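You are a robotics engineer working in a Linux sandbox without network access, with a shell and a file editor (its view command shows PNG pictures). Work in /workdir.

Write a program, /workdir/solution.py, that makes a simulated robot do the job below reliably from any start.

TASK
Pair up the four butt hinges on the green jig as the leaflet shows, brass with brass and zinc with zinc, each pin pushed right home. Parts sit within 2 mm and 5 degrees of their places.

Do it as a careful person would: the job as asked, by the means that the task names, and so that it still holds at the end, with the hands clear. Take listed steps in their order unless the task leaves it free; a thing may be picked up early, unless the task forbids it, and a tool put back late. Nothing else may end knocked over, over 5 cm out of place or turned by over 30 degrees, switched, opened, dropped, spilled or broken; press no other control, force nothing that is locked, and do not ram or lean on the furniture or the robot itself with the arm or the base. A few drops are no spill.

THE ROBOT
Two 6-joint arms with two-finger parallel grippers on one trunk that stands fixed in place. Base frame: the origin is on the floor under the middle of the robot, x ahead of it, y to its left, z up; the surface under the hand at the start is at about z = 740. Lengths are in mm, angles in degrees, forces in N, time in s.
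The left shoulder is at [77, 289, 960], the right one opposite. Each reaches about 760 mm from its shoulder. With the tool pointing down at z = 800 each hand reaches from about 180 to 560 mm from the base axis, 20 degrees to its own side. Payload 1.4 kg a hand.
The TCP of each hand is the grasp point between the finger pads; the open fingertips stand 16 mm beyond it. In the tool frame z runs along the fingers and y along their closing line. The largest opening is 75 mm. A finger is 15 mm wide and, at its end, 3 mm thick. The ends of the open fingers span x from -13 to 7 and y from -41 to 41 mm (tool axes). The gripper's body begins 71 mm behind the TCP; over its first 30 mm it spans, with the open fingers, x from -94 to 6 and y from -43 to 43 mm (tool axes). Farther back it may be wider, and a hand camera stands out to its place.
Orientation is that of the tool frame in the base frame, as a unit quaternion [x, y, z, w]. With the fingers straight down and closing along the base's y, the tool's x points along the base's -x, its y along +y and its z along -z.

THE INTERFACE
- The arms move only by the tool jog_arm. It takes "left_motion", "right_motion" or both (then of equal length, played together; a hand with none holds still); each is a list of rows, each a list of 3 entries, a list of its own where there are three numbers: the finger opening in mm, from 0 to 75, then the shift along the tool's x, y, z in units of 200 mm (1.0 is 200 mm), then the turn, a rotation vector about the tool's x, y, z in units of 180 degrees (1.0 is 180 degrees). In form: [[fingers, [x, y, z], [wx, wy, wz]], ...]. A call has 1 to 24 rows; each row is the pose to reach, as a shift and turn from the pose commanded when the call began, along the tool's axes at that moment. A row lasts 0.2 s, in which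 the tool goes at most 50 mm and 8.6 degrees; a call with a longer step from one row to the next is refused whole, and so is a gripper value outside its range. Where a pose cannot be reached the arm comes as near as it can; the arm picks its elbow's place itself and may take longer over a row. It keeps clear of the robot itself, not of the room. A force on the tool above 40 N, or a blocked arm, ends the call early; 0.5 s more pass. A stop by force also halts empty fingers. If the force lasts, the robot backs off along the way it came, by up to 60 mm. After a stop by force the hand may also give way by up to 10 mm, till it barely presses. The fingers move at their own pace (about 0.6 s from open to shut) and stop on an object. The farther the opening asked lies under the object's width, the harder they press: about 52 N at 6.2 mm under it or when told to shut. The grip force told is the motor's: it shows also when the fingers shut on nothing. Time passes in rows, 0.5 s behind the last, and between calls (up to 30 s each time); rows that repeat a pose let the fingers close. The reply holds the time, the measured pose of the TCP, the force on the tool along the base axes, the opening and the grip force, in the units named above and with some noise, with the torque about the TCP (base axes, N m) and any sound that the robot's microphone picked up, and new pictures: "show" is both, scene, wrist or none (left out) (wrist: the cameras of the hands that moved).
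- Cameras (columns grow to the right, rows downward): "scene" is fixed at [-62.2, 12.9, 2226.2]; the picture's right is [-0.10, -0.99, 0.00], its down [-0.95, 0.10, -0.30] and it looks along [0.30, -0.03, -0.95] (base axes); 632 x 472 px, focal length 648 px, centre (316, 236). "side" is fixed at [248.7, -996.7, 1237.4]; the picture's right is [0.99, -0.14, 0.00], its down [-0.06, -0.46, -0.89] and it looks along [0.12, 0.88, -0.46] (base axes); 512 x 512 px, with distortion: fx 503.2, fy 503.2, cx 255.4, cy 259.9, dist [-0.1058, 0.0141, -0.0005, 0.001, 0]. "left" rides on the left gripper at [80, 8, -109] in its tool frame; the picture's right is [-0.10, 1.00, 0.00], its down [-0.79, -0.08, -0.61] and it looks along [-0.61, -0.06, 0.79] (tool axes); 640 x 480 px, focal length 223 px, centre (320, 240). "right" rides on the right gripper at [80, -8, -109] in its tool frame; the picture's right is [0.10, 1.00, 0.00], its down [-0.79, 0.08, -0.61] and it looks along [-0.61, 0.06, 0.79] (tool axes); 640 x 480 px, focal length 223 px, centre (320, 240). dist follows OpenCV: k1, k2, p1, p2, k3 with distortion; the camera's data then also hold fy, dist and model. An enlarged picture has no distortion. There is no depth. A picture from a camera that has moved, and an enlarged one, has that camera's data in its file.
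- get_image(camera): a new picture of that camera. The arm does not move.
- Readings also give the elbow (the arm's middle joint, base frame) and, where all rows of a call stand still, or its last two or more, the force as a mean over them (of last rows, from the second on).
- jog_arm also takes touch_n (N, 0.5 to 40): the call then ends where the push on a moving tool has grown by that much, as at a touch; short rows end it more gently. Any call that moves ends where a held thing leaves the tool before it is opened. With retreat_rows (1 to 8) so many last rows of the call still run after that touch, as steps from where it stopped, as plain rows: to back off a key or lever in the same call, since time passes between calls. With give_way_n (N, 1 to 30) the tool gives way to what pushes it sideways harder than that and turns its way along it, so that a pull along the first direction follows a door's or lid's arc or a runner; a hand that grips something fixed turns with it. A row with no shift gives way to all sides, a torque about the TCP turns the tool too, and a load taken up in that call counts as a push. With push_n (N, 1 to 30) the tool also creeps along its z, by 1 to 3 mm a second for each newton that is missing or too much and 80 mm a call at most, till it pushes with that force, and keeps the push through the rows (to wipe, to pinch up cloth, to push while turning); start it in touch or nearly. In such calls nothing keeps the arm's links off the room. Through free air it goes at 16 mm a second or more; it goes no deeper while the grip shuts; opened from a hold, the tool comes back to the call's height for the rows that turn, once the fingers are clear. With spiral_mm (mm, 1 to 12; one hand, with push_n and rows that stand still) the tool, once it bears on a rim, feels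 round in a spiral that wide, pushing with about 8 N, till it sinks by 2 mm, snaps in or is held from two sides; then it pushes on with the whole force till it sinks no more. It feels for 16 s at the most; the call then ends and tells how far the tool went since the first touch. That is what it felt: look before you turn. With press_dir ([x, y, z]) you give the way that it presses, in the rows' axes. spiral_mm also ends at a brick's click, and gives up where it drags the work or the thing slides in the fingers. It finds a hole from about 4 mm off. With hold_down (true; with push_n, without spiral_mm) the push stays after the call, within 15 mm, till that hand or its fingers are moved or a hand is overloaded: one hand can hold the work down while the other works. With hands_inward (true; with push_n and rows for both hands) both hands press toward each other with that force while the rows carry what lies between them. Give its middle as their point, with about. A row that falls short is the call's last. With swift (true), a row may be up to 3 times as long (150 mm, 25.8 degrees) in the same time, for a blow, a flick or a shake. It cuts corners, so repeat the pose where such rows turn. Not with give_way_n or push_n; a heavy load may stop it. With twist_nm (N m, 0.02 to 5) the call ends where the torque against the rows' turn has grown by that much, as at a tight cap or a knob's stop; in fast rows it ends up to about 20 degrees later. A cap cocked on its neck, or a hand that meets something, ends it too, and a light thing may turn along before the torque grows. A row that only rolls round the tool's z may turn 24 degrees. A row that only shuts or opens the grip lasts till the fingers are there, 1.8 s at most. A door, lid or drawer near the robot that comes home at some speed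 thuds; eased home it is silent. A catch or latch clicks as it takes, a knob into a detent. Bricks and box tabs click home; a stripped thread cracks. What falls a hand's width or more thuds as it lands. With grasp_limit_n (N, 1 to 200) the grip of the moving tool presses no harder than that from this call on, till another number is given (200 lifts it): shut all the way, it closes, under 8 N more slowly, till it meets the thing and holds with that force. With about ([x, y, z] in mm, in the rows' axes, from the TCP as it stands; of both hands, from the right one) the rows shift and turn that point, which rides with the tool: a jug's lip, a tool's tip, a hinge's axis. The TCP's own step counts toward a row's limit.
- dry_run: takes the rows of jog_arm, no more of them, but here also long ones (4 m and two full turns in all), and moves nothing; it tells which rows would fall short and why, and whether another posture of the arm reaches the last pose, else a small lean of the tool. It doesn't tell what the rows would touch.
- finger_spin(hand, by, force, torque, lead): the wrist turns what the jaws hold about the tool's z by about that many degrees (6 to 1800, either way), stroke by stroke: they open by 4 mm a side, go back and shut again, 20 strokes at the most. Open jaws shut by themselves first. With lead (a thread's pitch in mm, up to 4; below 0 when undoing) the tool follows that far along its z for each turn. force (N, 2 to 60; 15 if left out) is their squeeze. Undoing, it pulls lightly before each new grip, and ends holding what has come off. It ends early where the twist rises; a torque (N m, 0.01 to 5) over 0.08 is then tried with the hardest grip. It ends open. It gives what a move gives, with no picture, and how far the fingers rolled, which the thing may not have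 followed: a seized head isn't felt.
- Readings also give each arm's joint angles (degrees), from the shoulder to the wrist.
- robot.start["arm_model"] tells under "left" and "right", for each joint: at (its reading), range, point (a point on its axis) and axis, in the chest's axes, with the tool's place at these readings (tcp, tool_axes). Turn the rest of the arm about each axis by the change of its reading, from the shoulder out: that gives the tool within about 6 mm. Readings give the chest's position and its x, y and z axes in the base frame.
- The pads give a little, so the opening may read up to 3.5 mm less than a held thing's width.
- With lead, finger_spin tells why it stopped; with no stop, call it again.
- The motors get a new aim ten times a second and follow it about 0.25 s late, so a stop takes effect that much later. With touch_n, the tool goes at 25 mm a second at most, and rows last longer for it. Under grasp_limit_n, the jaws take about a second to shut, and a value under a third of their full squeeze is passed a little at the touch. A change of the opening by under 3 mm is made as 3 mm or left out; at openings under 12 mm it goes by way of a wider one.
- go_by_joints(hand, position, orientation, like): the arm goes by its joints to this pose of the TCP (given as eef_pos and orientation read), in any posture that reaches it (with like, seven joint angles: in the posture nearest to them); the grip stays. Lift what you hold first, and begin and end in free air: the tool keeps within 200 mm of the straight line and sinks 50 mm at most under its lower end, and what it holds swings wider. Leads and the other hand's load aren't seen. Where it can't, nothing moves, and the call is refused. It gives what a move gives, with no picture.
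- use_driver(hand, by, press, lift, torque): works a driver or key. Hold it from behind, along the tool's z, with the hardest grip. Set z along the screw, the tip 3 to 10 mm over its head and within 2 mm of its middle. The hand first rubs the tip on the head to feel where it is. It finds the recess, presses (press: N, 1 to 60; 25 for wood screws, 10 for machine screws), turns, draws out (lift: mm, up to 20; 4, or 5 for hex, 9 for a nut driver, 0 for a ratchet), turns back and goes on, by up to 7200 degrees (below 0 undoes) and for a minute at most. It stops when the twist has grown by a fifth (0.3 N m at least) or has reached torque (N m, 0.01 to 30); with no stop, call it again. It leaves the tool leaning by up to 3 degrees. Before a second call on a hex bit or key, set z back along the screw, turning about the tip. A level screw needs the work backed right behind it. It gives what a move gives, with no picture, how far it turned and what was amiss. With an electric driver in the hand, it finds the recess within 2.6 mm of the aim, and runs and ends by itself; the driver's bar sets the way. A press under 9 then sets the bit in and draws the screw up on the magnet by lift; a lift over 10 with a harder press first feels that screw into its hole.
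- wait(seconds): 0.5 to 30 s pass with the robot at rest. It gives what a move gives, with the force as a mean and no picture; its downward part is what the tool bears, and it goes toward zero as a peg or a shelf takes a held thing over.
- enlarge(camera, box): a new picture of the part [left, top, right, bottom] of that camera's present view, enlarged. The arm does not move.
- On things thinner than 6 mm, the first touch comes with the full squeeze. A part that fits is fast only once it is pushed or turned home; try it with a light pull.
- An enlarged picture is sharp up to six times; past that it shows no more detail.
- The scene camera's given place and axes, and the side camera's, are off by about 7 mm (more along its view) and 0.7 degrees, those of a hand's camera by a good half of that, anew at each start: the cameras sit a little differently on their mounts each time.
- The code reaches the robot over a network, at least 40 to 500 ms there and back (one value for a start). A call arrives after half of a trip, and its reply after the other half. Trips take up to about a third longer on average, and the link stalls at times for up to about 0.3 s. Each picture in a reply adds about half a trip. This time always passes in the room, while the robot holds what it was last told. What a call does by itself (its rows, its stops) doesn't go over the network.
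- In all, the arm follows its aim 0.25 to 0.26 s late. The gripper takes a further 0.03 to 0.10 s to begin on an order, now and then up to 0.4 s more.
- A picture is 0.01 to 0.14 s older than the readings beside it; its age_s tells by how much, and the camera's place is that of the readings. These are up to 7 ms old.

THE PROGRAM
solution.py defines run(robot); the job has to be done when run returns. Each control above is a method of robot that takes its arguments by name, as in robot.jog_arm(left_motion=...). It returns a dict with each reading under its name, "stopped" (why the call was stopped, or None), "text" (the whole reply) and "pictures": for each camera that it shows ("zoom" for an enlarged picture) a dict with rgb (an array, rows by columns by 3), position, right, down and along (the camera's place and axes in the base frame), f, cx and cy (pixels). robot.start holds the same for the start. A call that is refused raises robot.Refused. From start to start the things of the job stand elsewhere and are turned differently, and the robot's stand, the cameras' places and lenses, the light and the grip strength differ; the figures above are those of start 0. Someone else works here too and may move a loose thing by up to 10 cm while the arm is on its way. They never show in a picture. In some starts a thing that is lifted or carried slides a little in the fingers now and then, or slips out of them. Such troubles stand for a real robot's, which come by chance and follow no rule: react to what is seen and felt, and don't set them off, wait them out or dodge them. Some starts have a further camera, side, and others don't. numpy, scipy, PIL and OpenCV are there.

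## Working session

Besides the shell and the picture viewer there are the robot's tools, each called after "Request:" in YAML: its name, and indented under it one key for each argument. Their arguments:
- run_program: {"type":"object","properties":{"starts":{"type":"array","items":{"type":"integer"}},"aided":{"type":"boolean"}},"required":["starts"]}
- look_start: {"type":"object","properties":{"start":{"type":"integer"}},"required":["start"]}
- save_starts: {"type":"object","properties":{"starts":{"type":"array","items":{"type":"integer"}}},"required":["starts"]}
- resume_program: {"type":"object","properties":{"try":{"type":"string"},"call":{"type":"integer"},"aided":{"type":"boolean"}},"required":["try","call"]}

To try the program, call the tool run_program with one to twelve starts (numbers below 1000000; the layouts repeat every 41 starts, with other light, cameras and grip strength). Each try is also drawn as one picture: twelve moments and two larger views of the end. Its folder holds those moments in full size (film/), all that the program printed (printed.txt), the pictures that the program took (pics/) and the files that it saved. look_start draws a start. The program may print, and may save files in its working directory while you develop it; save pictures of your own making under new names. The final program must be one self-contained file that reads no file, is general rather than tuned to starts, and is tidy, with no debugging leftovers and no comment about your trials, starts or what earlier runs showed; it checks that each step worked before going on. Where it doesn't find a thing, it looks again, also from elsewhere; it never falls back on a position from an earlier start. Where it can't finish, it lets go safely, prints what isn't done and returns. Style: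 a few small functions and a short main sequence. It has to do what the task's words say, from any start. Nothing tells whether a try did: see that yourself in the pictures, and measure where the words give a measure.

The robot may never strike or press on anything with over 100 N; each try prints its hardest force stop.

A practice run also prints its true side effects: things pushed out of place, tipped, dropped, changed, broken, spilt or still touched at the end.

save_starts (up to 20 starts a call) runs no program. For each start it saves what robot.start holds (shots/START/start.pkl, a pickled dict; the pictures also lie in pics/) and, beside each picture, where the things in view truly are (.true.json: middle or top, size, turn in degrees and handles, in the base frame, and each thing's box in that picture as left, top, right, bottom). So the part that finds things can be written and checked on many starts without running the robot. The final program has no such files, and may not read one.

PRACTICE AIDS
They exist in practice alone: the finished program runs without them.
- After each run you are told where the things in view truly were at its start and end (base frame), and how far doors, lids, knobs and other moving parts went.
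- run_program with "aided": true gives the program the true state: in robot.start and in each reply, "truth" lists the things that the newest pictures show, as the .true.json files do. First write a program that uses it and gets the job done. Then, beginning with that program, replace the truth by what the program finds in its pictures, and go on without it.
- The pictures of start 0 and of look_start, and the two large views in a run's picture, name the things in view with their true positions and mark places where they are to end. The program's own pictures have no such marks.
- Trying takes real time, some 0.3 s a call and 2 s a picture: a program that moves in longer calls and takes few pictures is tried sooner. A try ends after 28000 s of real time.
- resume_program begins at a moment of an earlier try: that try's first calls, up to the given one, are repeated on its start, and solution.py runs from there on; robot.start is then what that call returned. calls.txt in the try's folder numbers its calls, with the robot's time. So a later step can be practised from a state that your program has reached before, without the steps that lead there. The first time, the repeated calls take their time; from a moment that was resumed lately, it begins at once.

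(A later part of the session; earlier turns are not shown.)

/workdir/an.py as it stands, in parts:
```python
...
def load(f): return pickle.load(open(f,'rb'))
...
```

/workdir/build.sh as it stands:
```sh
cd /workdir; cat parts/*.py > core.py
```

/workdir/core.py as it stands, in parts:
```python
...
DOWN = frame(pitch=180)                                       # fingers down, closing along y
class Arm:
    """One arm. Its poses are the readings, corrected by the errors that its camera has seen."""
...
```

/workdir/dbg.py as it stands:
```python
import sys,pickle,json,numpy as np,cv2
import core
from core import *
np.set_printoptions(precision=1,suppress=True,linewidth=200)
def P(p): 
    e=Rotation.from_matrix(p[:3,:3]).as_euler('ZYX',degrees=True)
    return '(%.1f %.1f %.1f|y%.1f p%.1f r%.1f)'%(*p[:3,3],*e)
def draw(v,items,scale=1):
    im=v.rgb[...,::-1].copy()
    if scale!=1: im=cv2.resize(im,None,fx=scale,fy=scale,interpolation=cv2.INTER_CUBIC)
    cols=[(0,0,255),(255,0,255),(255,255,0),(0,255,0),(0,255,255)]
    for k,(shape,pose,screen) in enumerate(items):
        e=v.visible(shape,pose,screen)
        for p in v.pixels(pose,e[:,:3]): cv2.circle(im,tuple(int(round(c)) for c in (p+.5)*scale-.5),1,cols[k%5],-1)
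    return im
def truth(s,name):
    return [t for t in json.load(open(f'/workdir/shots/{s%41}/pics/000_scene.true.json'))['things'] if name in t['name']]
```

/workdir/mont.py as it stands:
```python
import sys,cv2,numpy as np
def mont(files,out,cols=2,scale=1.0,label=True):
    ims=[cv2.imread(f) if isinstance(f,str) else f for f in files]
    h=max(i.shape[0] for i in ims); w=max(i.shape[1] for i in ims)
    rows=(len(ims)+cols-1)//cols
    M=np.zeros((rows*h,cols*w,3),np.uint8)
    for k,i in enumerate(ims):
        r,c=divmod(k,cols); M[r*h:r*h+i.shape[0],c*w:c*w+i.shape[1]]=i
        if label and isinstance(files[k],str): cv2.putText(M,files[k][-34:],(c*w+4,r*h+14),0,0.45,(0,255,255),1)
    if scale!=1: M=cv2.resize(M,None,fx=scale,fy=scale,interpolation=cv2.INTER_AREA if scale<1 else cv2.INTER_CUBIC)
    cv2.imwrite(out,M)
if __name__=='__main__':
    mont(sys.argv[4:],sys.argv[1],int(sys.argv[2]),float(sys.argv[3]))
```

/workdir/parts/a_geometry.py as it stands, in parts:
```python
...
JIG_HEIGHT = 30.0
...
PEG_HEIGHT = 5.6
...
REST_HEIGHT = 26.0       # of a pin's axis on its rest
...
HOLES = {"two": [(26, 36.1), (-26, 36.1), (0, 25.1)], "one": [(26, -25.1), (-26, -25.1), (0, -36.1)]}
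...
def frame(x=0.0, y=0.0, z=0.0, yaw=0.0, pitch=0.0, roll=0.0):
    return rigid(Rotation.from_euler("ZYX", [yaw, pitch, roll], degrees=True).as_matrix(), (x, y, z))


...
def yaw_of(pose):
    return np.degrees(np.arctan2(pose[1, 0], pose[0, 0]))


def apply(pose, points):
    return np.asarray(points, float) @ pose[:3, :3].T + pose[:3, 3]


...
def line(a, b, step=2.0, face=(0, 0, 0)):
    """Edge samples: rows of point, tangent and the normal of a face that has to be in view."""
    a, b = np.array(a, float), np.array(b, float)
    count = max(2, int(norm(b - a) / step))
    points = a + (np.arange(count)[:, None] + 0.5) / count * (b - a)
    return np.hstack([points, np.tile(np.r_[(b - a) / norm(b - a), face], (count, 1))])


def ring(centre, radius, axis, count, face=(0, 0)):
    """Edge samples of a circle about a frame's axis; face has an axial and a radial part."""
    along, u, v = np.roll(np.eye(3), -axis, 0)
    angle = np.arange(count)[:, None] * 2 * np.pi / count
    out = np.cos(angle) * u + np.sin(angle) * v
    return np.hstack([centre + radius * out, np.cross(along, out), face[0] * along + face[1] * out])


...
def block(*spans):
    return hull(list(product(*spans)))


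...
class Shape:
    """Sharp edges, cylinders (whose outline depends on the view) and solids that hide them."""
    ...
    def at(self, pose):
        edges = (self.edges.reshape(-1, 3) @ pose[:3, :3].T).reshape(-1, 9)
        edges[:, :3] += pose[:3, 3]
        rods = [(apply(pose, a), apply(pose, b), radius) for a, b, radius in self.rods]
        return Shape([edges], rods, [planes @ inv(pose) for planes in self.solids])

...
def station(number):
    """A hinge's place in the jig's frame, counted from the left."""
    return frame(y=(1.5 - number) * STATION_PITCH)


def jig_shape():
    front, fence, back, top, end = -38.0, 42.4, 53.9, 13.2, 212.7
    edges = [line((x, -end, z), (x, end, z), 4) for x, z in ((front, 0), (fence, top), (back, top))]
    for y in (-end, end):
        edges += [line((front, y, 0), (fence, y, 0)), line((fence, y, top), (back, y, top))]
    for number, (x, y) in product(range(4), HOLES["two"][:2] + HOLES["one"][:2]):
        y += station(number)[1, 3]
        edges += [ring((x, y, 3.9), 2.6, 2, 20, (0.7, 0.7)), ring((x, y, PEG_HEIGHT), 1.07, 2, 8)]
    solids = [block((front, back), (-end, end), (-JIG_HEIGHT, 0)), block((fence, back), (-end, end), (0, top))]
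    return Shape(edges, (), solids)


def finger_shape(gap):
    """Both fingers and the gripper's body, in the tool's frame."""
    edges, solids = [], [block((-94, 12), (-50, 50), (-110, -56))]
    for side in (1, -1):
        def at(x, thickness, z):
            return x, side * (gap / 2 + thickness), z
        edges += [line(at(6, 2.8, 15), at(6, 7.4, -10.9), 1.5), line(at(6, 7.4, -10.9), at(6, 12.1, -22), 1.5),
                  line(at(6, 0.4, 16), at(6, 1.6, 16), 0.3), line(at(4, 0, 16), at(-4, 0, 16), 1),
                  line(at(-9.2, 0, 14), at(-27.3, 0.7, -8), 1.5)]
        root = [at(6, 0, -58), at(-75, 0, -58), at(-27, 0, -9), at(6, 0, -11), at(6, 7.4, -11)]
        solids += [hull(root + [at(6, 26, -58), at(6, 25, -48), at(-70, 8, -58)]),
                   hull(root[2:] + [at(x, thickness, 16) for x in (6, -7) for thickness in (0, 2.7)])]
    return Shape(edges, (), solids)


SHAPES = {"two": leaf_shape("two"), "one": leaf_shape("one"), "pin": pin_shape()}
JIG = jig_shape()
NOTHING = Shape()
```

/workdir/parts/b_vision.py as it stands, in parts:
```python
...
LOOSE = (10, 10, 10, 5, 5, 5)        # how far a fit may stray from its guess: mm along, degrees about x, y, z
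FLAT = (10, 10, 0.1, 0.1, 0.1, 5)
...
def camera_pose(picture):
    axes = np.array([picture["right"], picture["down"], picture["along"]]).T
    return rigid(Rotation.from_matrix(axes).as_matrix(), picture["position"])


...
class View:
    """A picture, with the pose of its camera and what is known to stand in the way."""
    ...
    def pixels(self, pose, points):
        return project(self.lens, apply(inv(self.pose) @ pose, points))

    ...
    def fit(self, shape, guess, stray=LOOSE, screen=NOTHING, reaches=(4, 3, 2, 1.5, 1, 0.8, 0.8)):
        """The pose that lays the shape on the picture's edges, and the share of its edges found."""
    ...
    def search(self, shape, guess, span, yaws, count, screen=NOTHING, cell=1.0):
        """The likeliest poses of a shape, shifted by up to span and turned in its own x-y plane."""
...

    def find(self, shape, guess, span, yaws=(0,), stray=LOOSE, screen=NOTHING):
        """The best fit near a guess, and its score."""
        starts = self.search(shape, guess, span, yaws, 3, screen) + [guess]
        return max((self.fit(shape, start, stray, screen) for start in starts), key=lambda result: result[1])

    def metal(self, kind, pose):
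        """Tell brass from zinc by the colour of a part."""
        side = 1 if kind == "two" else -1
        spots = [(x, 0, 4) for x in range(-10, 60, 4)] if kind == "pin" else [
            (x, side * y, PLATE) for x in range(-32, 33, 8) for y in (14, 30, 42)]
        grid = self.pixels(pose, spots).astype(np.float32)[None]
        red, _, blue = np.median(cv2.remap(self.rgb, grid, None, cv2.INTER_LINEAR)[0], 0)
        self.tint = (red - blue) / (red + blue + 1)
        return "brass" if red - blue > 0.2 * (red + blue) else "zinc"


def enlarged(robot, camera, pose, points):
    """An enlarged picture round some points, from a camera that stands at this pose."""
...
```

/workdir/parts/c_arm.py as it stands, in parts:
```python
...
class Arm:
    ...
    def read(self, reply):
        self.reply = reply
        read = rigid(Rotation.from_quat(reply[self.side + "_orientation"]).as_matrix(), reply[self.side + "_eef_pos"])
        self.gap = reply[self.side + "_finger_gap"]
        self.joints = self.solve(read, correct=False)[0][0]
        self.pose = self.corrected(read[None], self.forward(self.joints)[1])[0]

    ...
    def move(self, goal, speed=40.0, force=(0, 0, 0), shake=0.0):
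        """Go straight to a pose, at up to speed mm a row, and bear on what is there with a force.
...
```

View /workdir/m.png

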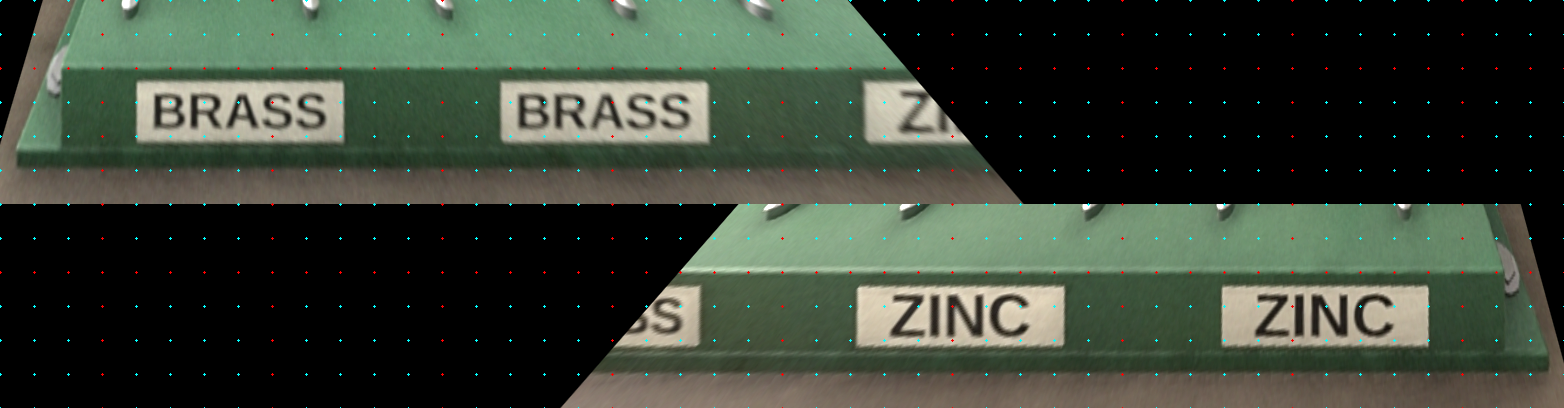

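```bash
cd /workdir; python3 - <<'E'
import re
p='parts/a_geometry.py'; s=open(p).read()
s=s.replace('''def ring(centre''','''def loop(corners, face=(0, 0, 0)):
    return np.vstack([line(a, b, 3.0, face) for a, b in zip(corners, np.roll(corners, 1, 0))])


def ring(centre''')
old=s[s.index('    for number, (x, y) in product(range(4)'):s.index('def finger_shape')]
new='''    rods = []
    for middle in (station(number)[1, 3] for number in range(4)):
        label = [(front, middle + y, z) for y, z in ((-30.4, -4), (30.4, -4), (30.4, -22), (-30.4, -22))]
        edges.append(loop(label, (-1, 0, 0)))
        for x, y in np.add(HOLES["two"][:2] + HOLES["one"][:2], (0, middle)):
            edges += [ring((x, y, 3.9), 2.6, 2, 20, (0.7, 0.7)), ring((x, y, PEG_HEIGHT), 1.07, 2, 8),
                      ring((x, y, 0), 2.6, 2, 16, (0, 1))]
            rods.append(((x, y, 0), (x, y, 3.9), 2.6))
    solids = [block((front, back), (-end, end), (-JIG_HEIGHT, 0)), block((fence, back), (-end, end), (0, top))]
    return Shape(edges, rods, solids)


def rest_shape():
    """The wooden rest that holds two pins, with its origin on the bench."""
    edges, solids = [], []
    for x0, x1, top in ((-40, 40, 6), (-23, -13, REST_HEIGHT), (19, 29, REST_HEIGHT)):
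        edges.append(loop([(x0, -50, top), (x1, -50, top), (x1, 50, top), (x0, 50, top)]))
        solids.append(block((x0, x1), (-50, 50), (0, top)))
    return Shape(edges, (), solids)


'''
s=s.replace(old,new)
s=s.replace('''JIG = jig_shape()
''','''JIG = jig_shape()
REST = rest_shape()
ON_REST = [frame(-35.2, y, REST_HEIGHT) for y in (25, -25)]
''')
open(p,'w').write(s)
p='parts/b_vision.py'; s=open(p).read()
old=s[s.index('    def find('):s.index('    def metal(')]
new='''    def find(self, shape, guess, span=0, yaws=(0,), stray=LOOSE, screen=NOTHING):
        """The best fit near a guess, and its score."""
        def best(starts):
            return max((self.fit(shape, start, stray, screen) for start in starts), key=lambda result: result[1])

        pose, _ = best([guess] + (self.search(shape, guess, span, yaws, 3, screen) if span else []))
        sight = (inv(pose) @ self.pose)[:3, 3]
        nudges = [(0, 0, 0), (3, 0, 0), (-3, 0, 0), (0, 3, 0), (0, -3, 0)]
        nudges += [depth * sight / norm(sight) for depth in (-6, 6) if stray[2] > 1]
        return best([pose @ frame(*nudge) for nudge in nudges])

'''
s=s.replace(old,new)
open(p,'w').write(s)
E
sh build.sh; cat > t2.py <<'E'
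from dbg import *
import time
FULL=REST+SHAPES['pin'].at(ON_REST[0])+SHAPES['pin'].at(ON_REST[1])
def centre(kind,p): return apply(p,{'two':(0,19.5,7),'one':(0,-19.5,7),'rest':(0,0,0)}[kind])
for s in map(int,sys.argv[1:]):
    d=pickle.load(open(f'runs/008_start{s}/survey.pkl','rb'))
    cam=camera_pose(d['start']['pictures']['scene'])
    v=View(d['jig'],cam)
    c=v.search(JIG,frame(490,0,770),120,np.arange(-4,4.1,1),3,cell=2.0)
    r=[v.fit(JIG,g,FLAT) for g in c]
    print(s,'jig',[(np.round(p[:2,3]).tolist(),round(float(yaw_of(p)),1),round(sc,2)) for p,sc in r[:2]],end=' ')
    for n,y,metal in(('left',290,'brass'),('right',-290,'zinc')):
        v=View(d[n],cam)
        for kind in('two','one','rest'):
            sh=FULL if kind=='rest' else SHAPES[kind]
            c=v.search(sh,frame(480,y,740),320,np.arange(0,360,6),8,cell=2.0)
            r=sorted([v.fit(sh,g,FLAT) for g in c],key=lambda r:-r[1])
            T=truth(s,{'two':'two-','one':'one-','rest':'pin'}[kind]); good=[];bad=0;seen=set()
            for p,sc in r:
                ds=[norm(centre(kind,p)[:2]-t['centre'][:2]) for t in T]; k=np.argmin(ds); t=T[k]
                dy=(yaw_of(p)-t['yaw']-90+180)%360-180
                if ds[k]<(50 if kind=='rest' else 35) and abs(dy)<6:
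                    key=k if kind!='rest' else t['name'][:2]
                    if key not in seen and metal in t['name']:
                        seen.add(key); v.metal('two' if kind=='rest' else kind,p); good.append('%.2f'%sc+('' if kind=='rest' else '/%.2f'%v.tint))
                else: bad=max(bad,sc)
            print(kind,' '.join(good),'!%.2f'%bad,end=' | ')
    print()
E
python3 t2.py 0 1 2 3 4 5 6 7 8 9 10 11
```

```text
0 jig [([442.0, -49.0], -0.1, 0.65), ([442.0, 12.0], -0.2, 0.45)] two 0.70/0.52 0.69/0.54 !0.50 | one 0.82/0.52 0.79/0.53 !0.49 | rest 0.63 !0.44 | two 0.76/-0.02 0.73/-0.02 !0.48 | one 0.76/-0.02 0.75/-0.00 !0.56 | rest 0.63 !0.41 | 
1 jig [([465.0, 58.0], -0.7, 0.77), ([464.0, 12.0], -0.7, 0.47)] two 0.73/0.22 0.71/0.33 !0.50 | one 0.80/0.35 0.78/0.31 !0.54 | rest 0.54 !0.29 | two 0.71/0.03 0.64/0.03 !0.48 | one 0.82/0.03 0.78/0.03 !0.54 | rest 0.53 !0.43 | 
2 jig [([535.0, -19.0], 0.3, 0.63), ([534.0, 88.0], 0.3, 0.47)] two 0.73/0.53 0.72/0.54 !0.45 | one 0.79/0.53 0.77/0.53 !0.55 | rest 0.37 !0.37 | two 0.72/-0.01 0.63/0.00 !0.50 | one 0.82/-0.02 0.71/-0.01 !0.52 | rest 0.59 !0.42 | 
3 jig [([429.0, -111.0], 0.4, 0.59), ([429.0, -111.0], 0.4, 0.58)] two 0.71/0.49 0.70/0.48 !0.47 | one 0.77/0.48 0.75/0.49 !0.52 | rest 0.59 !0.23 | two 0.72/-0.05 0.70/-0.05 !0.44 | one 0.76/-0.05 0.73/-0.05 !0.52 | rest 0.53 !0.35 | 
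4 jig [([490.0, -62.0], -0.3, 0.6), ([490.0, 45.0], -0.3, 0.45)] two 0.76/0.47 0.74/0.53 !0.46 | one 0.79/0.52 0.77/0.54 !0.52 | rest 0.66 !0.43 | two 0.69/0.00 0.67/-0.01 !0.46 | one 0.79/0.00 0.71/-0.00 !0.48 | rest 0.54 !0.37 | 
5 jig [([477.0, 39.0], 0.0, 0.6), ([477.0, 30.0], 0.1, 0.38)] two 0.80/0.44 0.72/0.42 !0.41 | one 0.81/0.44 0.80/0.46 !0.58 | rest 0.58 !0.33 | two 0.73/-0.03 0.69/-0.04 !0.47 | one 0.79/-0.03 0.77/-0.04 !0.51 | rest 0.50 !0.39 | 
6 jig [([439.0, -109.0], 0.3, 0.54), ([439.0, -111.0], 0.3, 0.52)] two 0.76/0.47 0.73/0.49 !0.45 | one 0.79/0.46 0.77/0.48 !0.57 | rest 0.56 !0.32 | two 0.69/-0.05 0.64/-0.05 !0.43 | one 0.81/-0.05 0.78/-0.05 !0.48 | rest 0.58 !0.25 | 
7 jig [([523.0, 34.0], 0.1, 0.77), ([524.0, -27.0], 0.1, 0.49)] two 0.71/0.45 0.68/0.41 !0.48 | one 0.83/0.36 0.79/0.35 !0.50 | rest 0.58 !0.38 | two 0.71/-0.07 0.71/-0.06 !0.50 | one 0.79/-0.06 0.78/-0.06 !0.53 | rest 0.52 !0.33 | 
8 jig [([438.0, 101.0], 0.5, 0.4), ([438.0, 103.0], 0.5, 0.41)] two 0.71/0.39 0.63/0.41 !0.42 | one 0.78/0.35 0.74/0.40 !0.50 | rest 0.50 !0.38 | two 0.68/-0.00 0.67/-0.01 !0.39 | one 0.74/-0.00 0.73/-0.01 !0.50 | rest 0.48 !0.36 | 
9 jig [([531.0, -64.0], 0.5, 0.44), ([531.0, -64.0], 0.5, 0.44)] two 0.73/0.46 0.67/0.46 !0.45 | one 0.75/0.47 0.73/0.47 !0.57 | rest 0.51 !0.32 | two 0.80/-0.07 0.66/-0.06 !0.43 | one 0.79/-0.07 0.71/-0.05 !0.55 | rest 0.59 !0.32 | 
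10 jig [([431.0, 43.0], -0.1, 0.65), ([431.0, -2.0], -0.0, 0.44)] two 0.74/0.45 0.74/0.43 !0.50 | one 0.83/0.34 0.81/0.43 !0.55 | rest 0.55 !0.40 | two 0.75/-0.04 0.68/-0.05 !0.52 | one 0.82/-0.05 0.80/-0.05 !0.55 | rest 0.52 !0.32 | 
11 jig [([482.0, 91.0], 0.6, 0.66), ([482.0, 46.0], 0.6, 0.46)] two 0.70/0.51 0.69/0.51 !0.39 | one 0.76/0.51 0.73/0.52 !0.52 | rest 0.65 !0.46 | two 0.60/-0.03 0.57/-0.03 !0.44 | one 0.73/-0.03 0.72/-0.02 !0.57 | rest 0.56 !0.41 | 
```

```bash
cd /workdir; cat > solution.py <<'E'
import sys,pickle; sys.path.insert(0,'/workdir')
from dbg import *
def run(robot):
    sys.stdout=open('out.txt','w',buffering=1)
    a=Arm(robot,'right'); print(np.degrees(a.limits))
    cam=camera_pose(robot.start['pictures']['side'])
    a.opening=26
    for k,g in enumerate((frame(420,-330,900,pitch=-30),frame(330,-420,950,yaw=-95,pitch=-25))):
        a.move(g@DOWN)
        v=View(enlarged(robot,'side',cam,apply(a.pose,list(product((-130,150),(-60,60),(-260,30))))),cam)
        im=v.rgb[...,::-1].copy(); im=cv2.convertScaleAbs(im,alpha=1.6); im=cv2.resize(im,None,fx=1.5,fy=1.5)
        for x in range(-120,141,20):
            for z in range(-240,21,20):
                p=v.pixels(a.pose,[(x,0,z)])[0]*1.5
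                cv2.circle(im,(int(p[0]),int(p[1])),2,(0,0,255) if x%100==0 or z%100==0 else (255,255,0),-1)
        cv2.imwrite(f'h{k}.png',im)
E
```

```text
(no output)
```

Request:
run_program:
  starts: [0]

```text
start 0: the program ran to its end; ended at 8 s after 4 calls; force stops 0; side effects: none; picture: runs/010_start0/film.png
truly, at the start (base frame, mm): brass two-knuckle leaf middle [309.0, 99.0, 747.0], turned -77.0 degrees; brass one-knuckle leaf middle [333.0, 202.0, 747.0], turned -99.0 degrees; brass hinge pin middle [502.0, 300.0, 766.0], turned -93.0 degrees; brass two-knuckle leaf middle [482.0, 393.0, 747.0], turned -71.0 degrees; brass one-knuckle leaf middle [376.0, 450.0, 747.0], turned -166.0 degrees; brass hinge pin middle [500.0, 250.0, 766.0], turned -93.0 degrees; zinc two-knuckle leaf middle [295.0, -211.0, 747.0], turned -99.0 degrees; zinc one-knuckle leaf middle [257.0, -340.0, 747.0], turned 61.0 degrees; zinc hinge pin middle [559.0, -346.0, 766.0], turned -82.0 degrees; zinc two-knuckle leaf middle [366.0, -398.0, 747.0], turned -161.0 degrees; zinc one-knuckle leaf middle [352.0, -530.0, 747.0], turned -44.0 degrees; zinc hinge pin middle [565.0, -395.0, 766.0], turned -82.0 degrees; brass pin rest middle [507.0, 275.0, 753.0], turned -93.0 degrees; butt hinge leaflet middle [704.0, 34.0, 873.0], turned -82.0 degrees; zinc pin rest middle [567.0, -370.0, 753.0], turned -82.0 degrees
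truly, at the end (base frame, mm): brass two-knuckle leaf middle [309.0, 99.0, 747.0], turned -77.0 degrees; brass one-knuckle leaf middle [333.0, 202.0, 747.0], turned -99.0 degrees; brass hinge pin middle [502.0, 300.0, 766.0], turned -93.0 degrees; brass two-knuckle leaf middle [482.0, 393.0, 747.0], turned -71.0 degrees; brass one-knuckle leaf middle [376.0, 450.0, 747.0], turned -166.0 degrees; brass hinge pin middle [500.0, 250.0, 766.0], turned -93.0 degrees; zinc two-knuckle leaf middle [295.0, -211.0, 747.0], turned -99.0 degrees; zinc one-knuckle leaf middle [257.0, -340.0, 747.0], turned 61.0 degrees; zinc hinge pin middle [559.0, -346.0, 766.0], turned -82.0 degrees; zinc two-knuckle leaf middle [366.0, -398.0, 747.0], turned -161.0 degrees; zinc one-knuckle leaf middle [352.0, -530.0, 747.0], turned -44.0 degrees; zinc hinge pin middle [565.0, -395.0, 766.0], turned -82.0 degrees; zinc pin rest middle [567.0, -370.0, 753.0], turned -82.0 degrees; brass pin rest middle [507.0, 275.0, 753.0], turned -93.0 degrees; butt hinge leaflet middle [704.0, 34.0, 873.0], turned -82.0 degrees
```

```bash
cd /workdir/runs/010_start0; cat out.txt; python3 ../../mont.py ../../m.png 2 1 h0.png h1.png
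```

```text
[[-148.  173.]
 [ -88.  118.]
 [   2.  175.]
 [ -88.   88.]
 [   2.  178.]
 [-118.  118.]]
```

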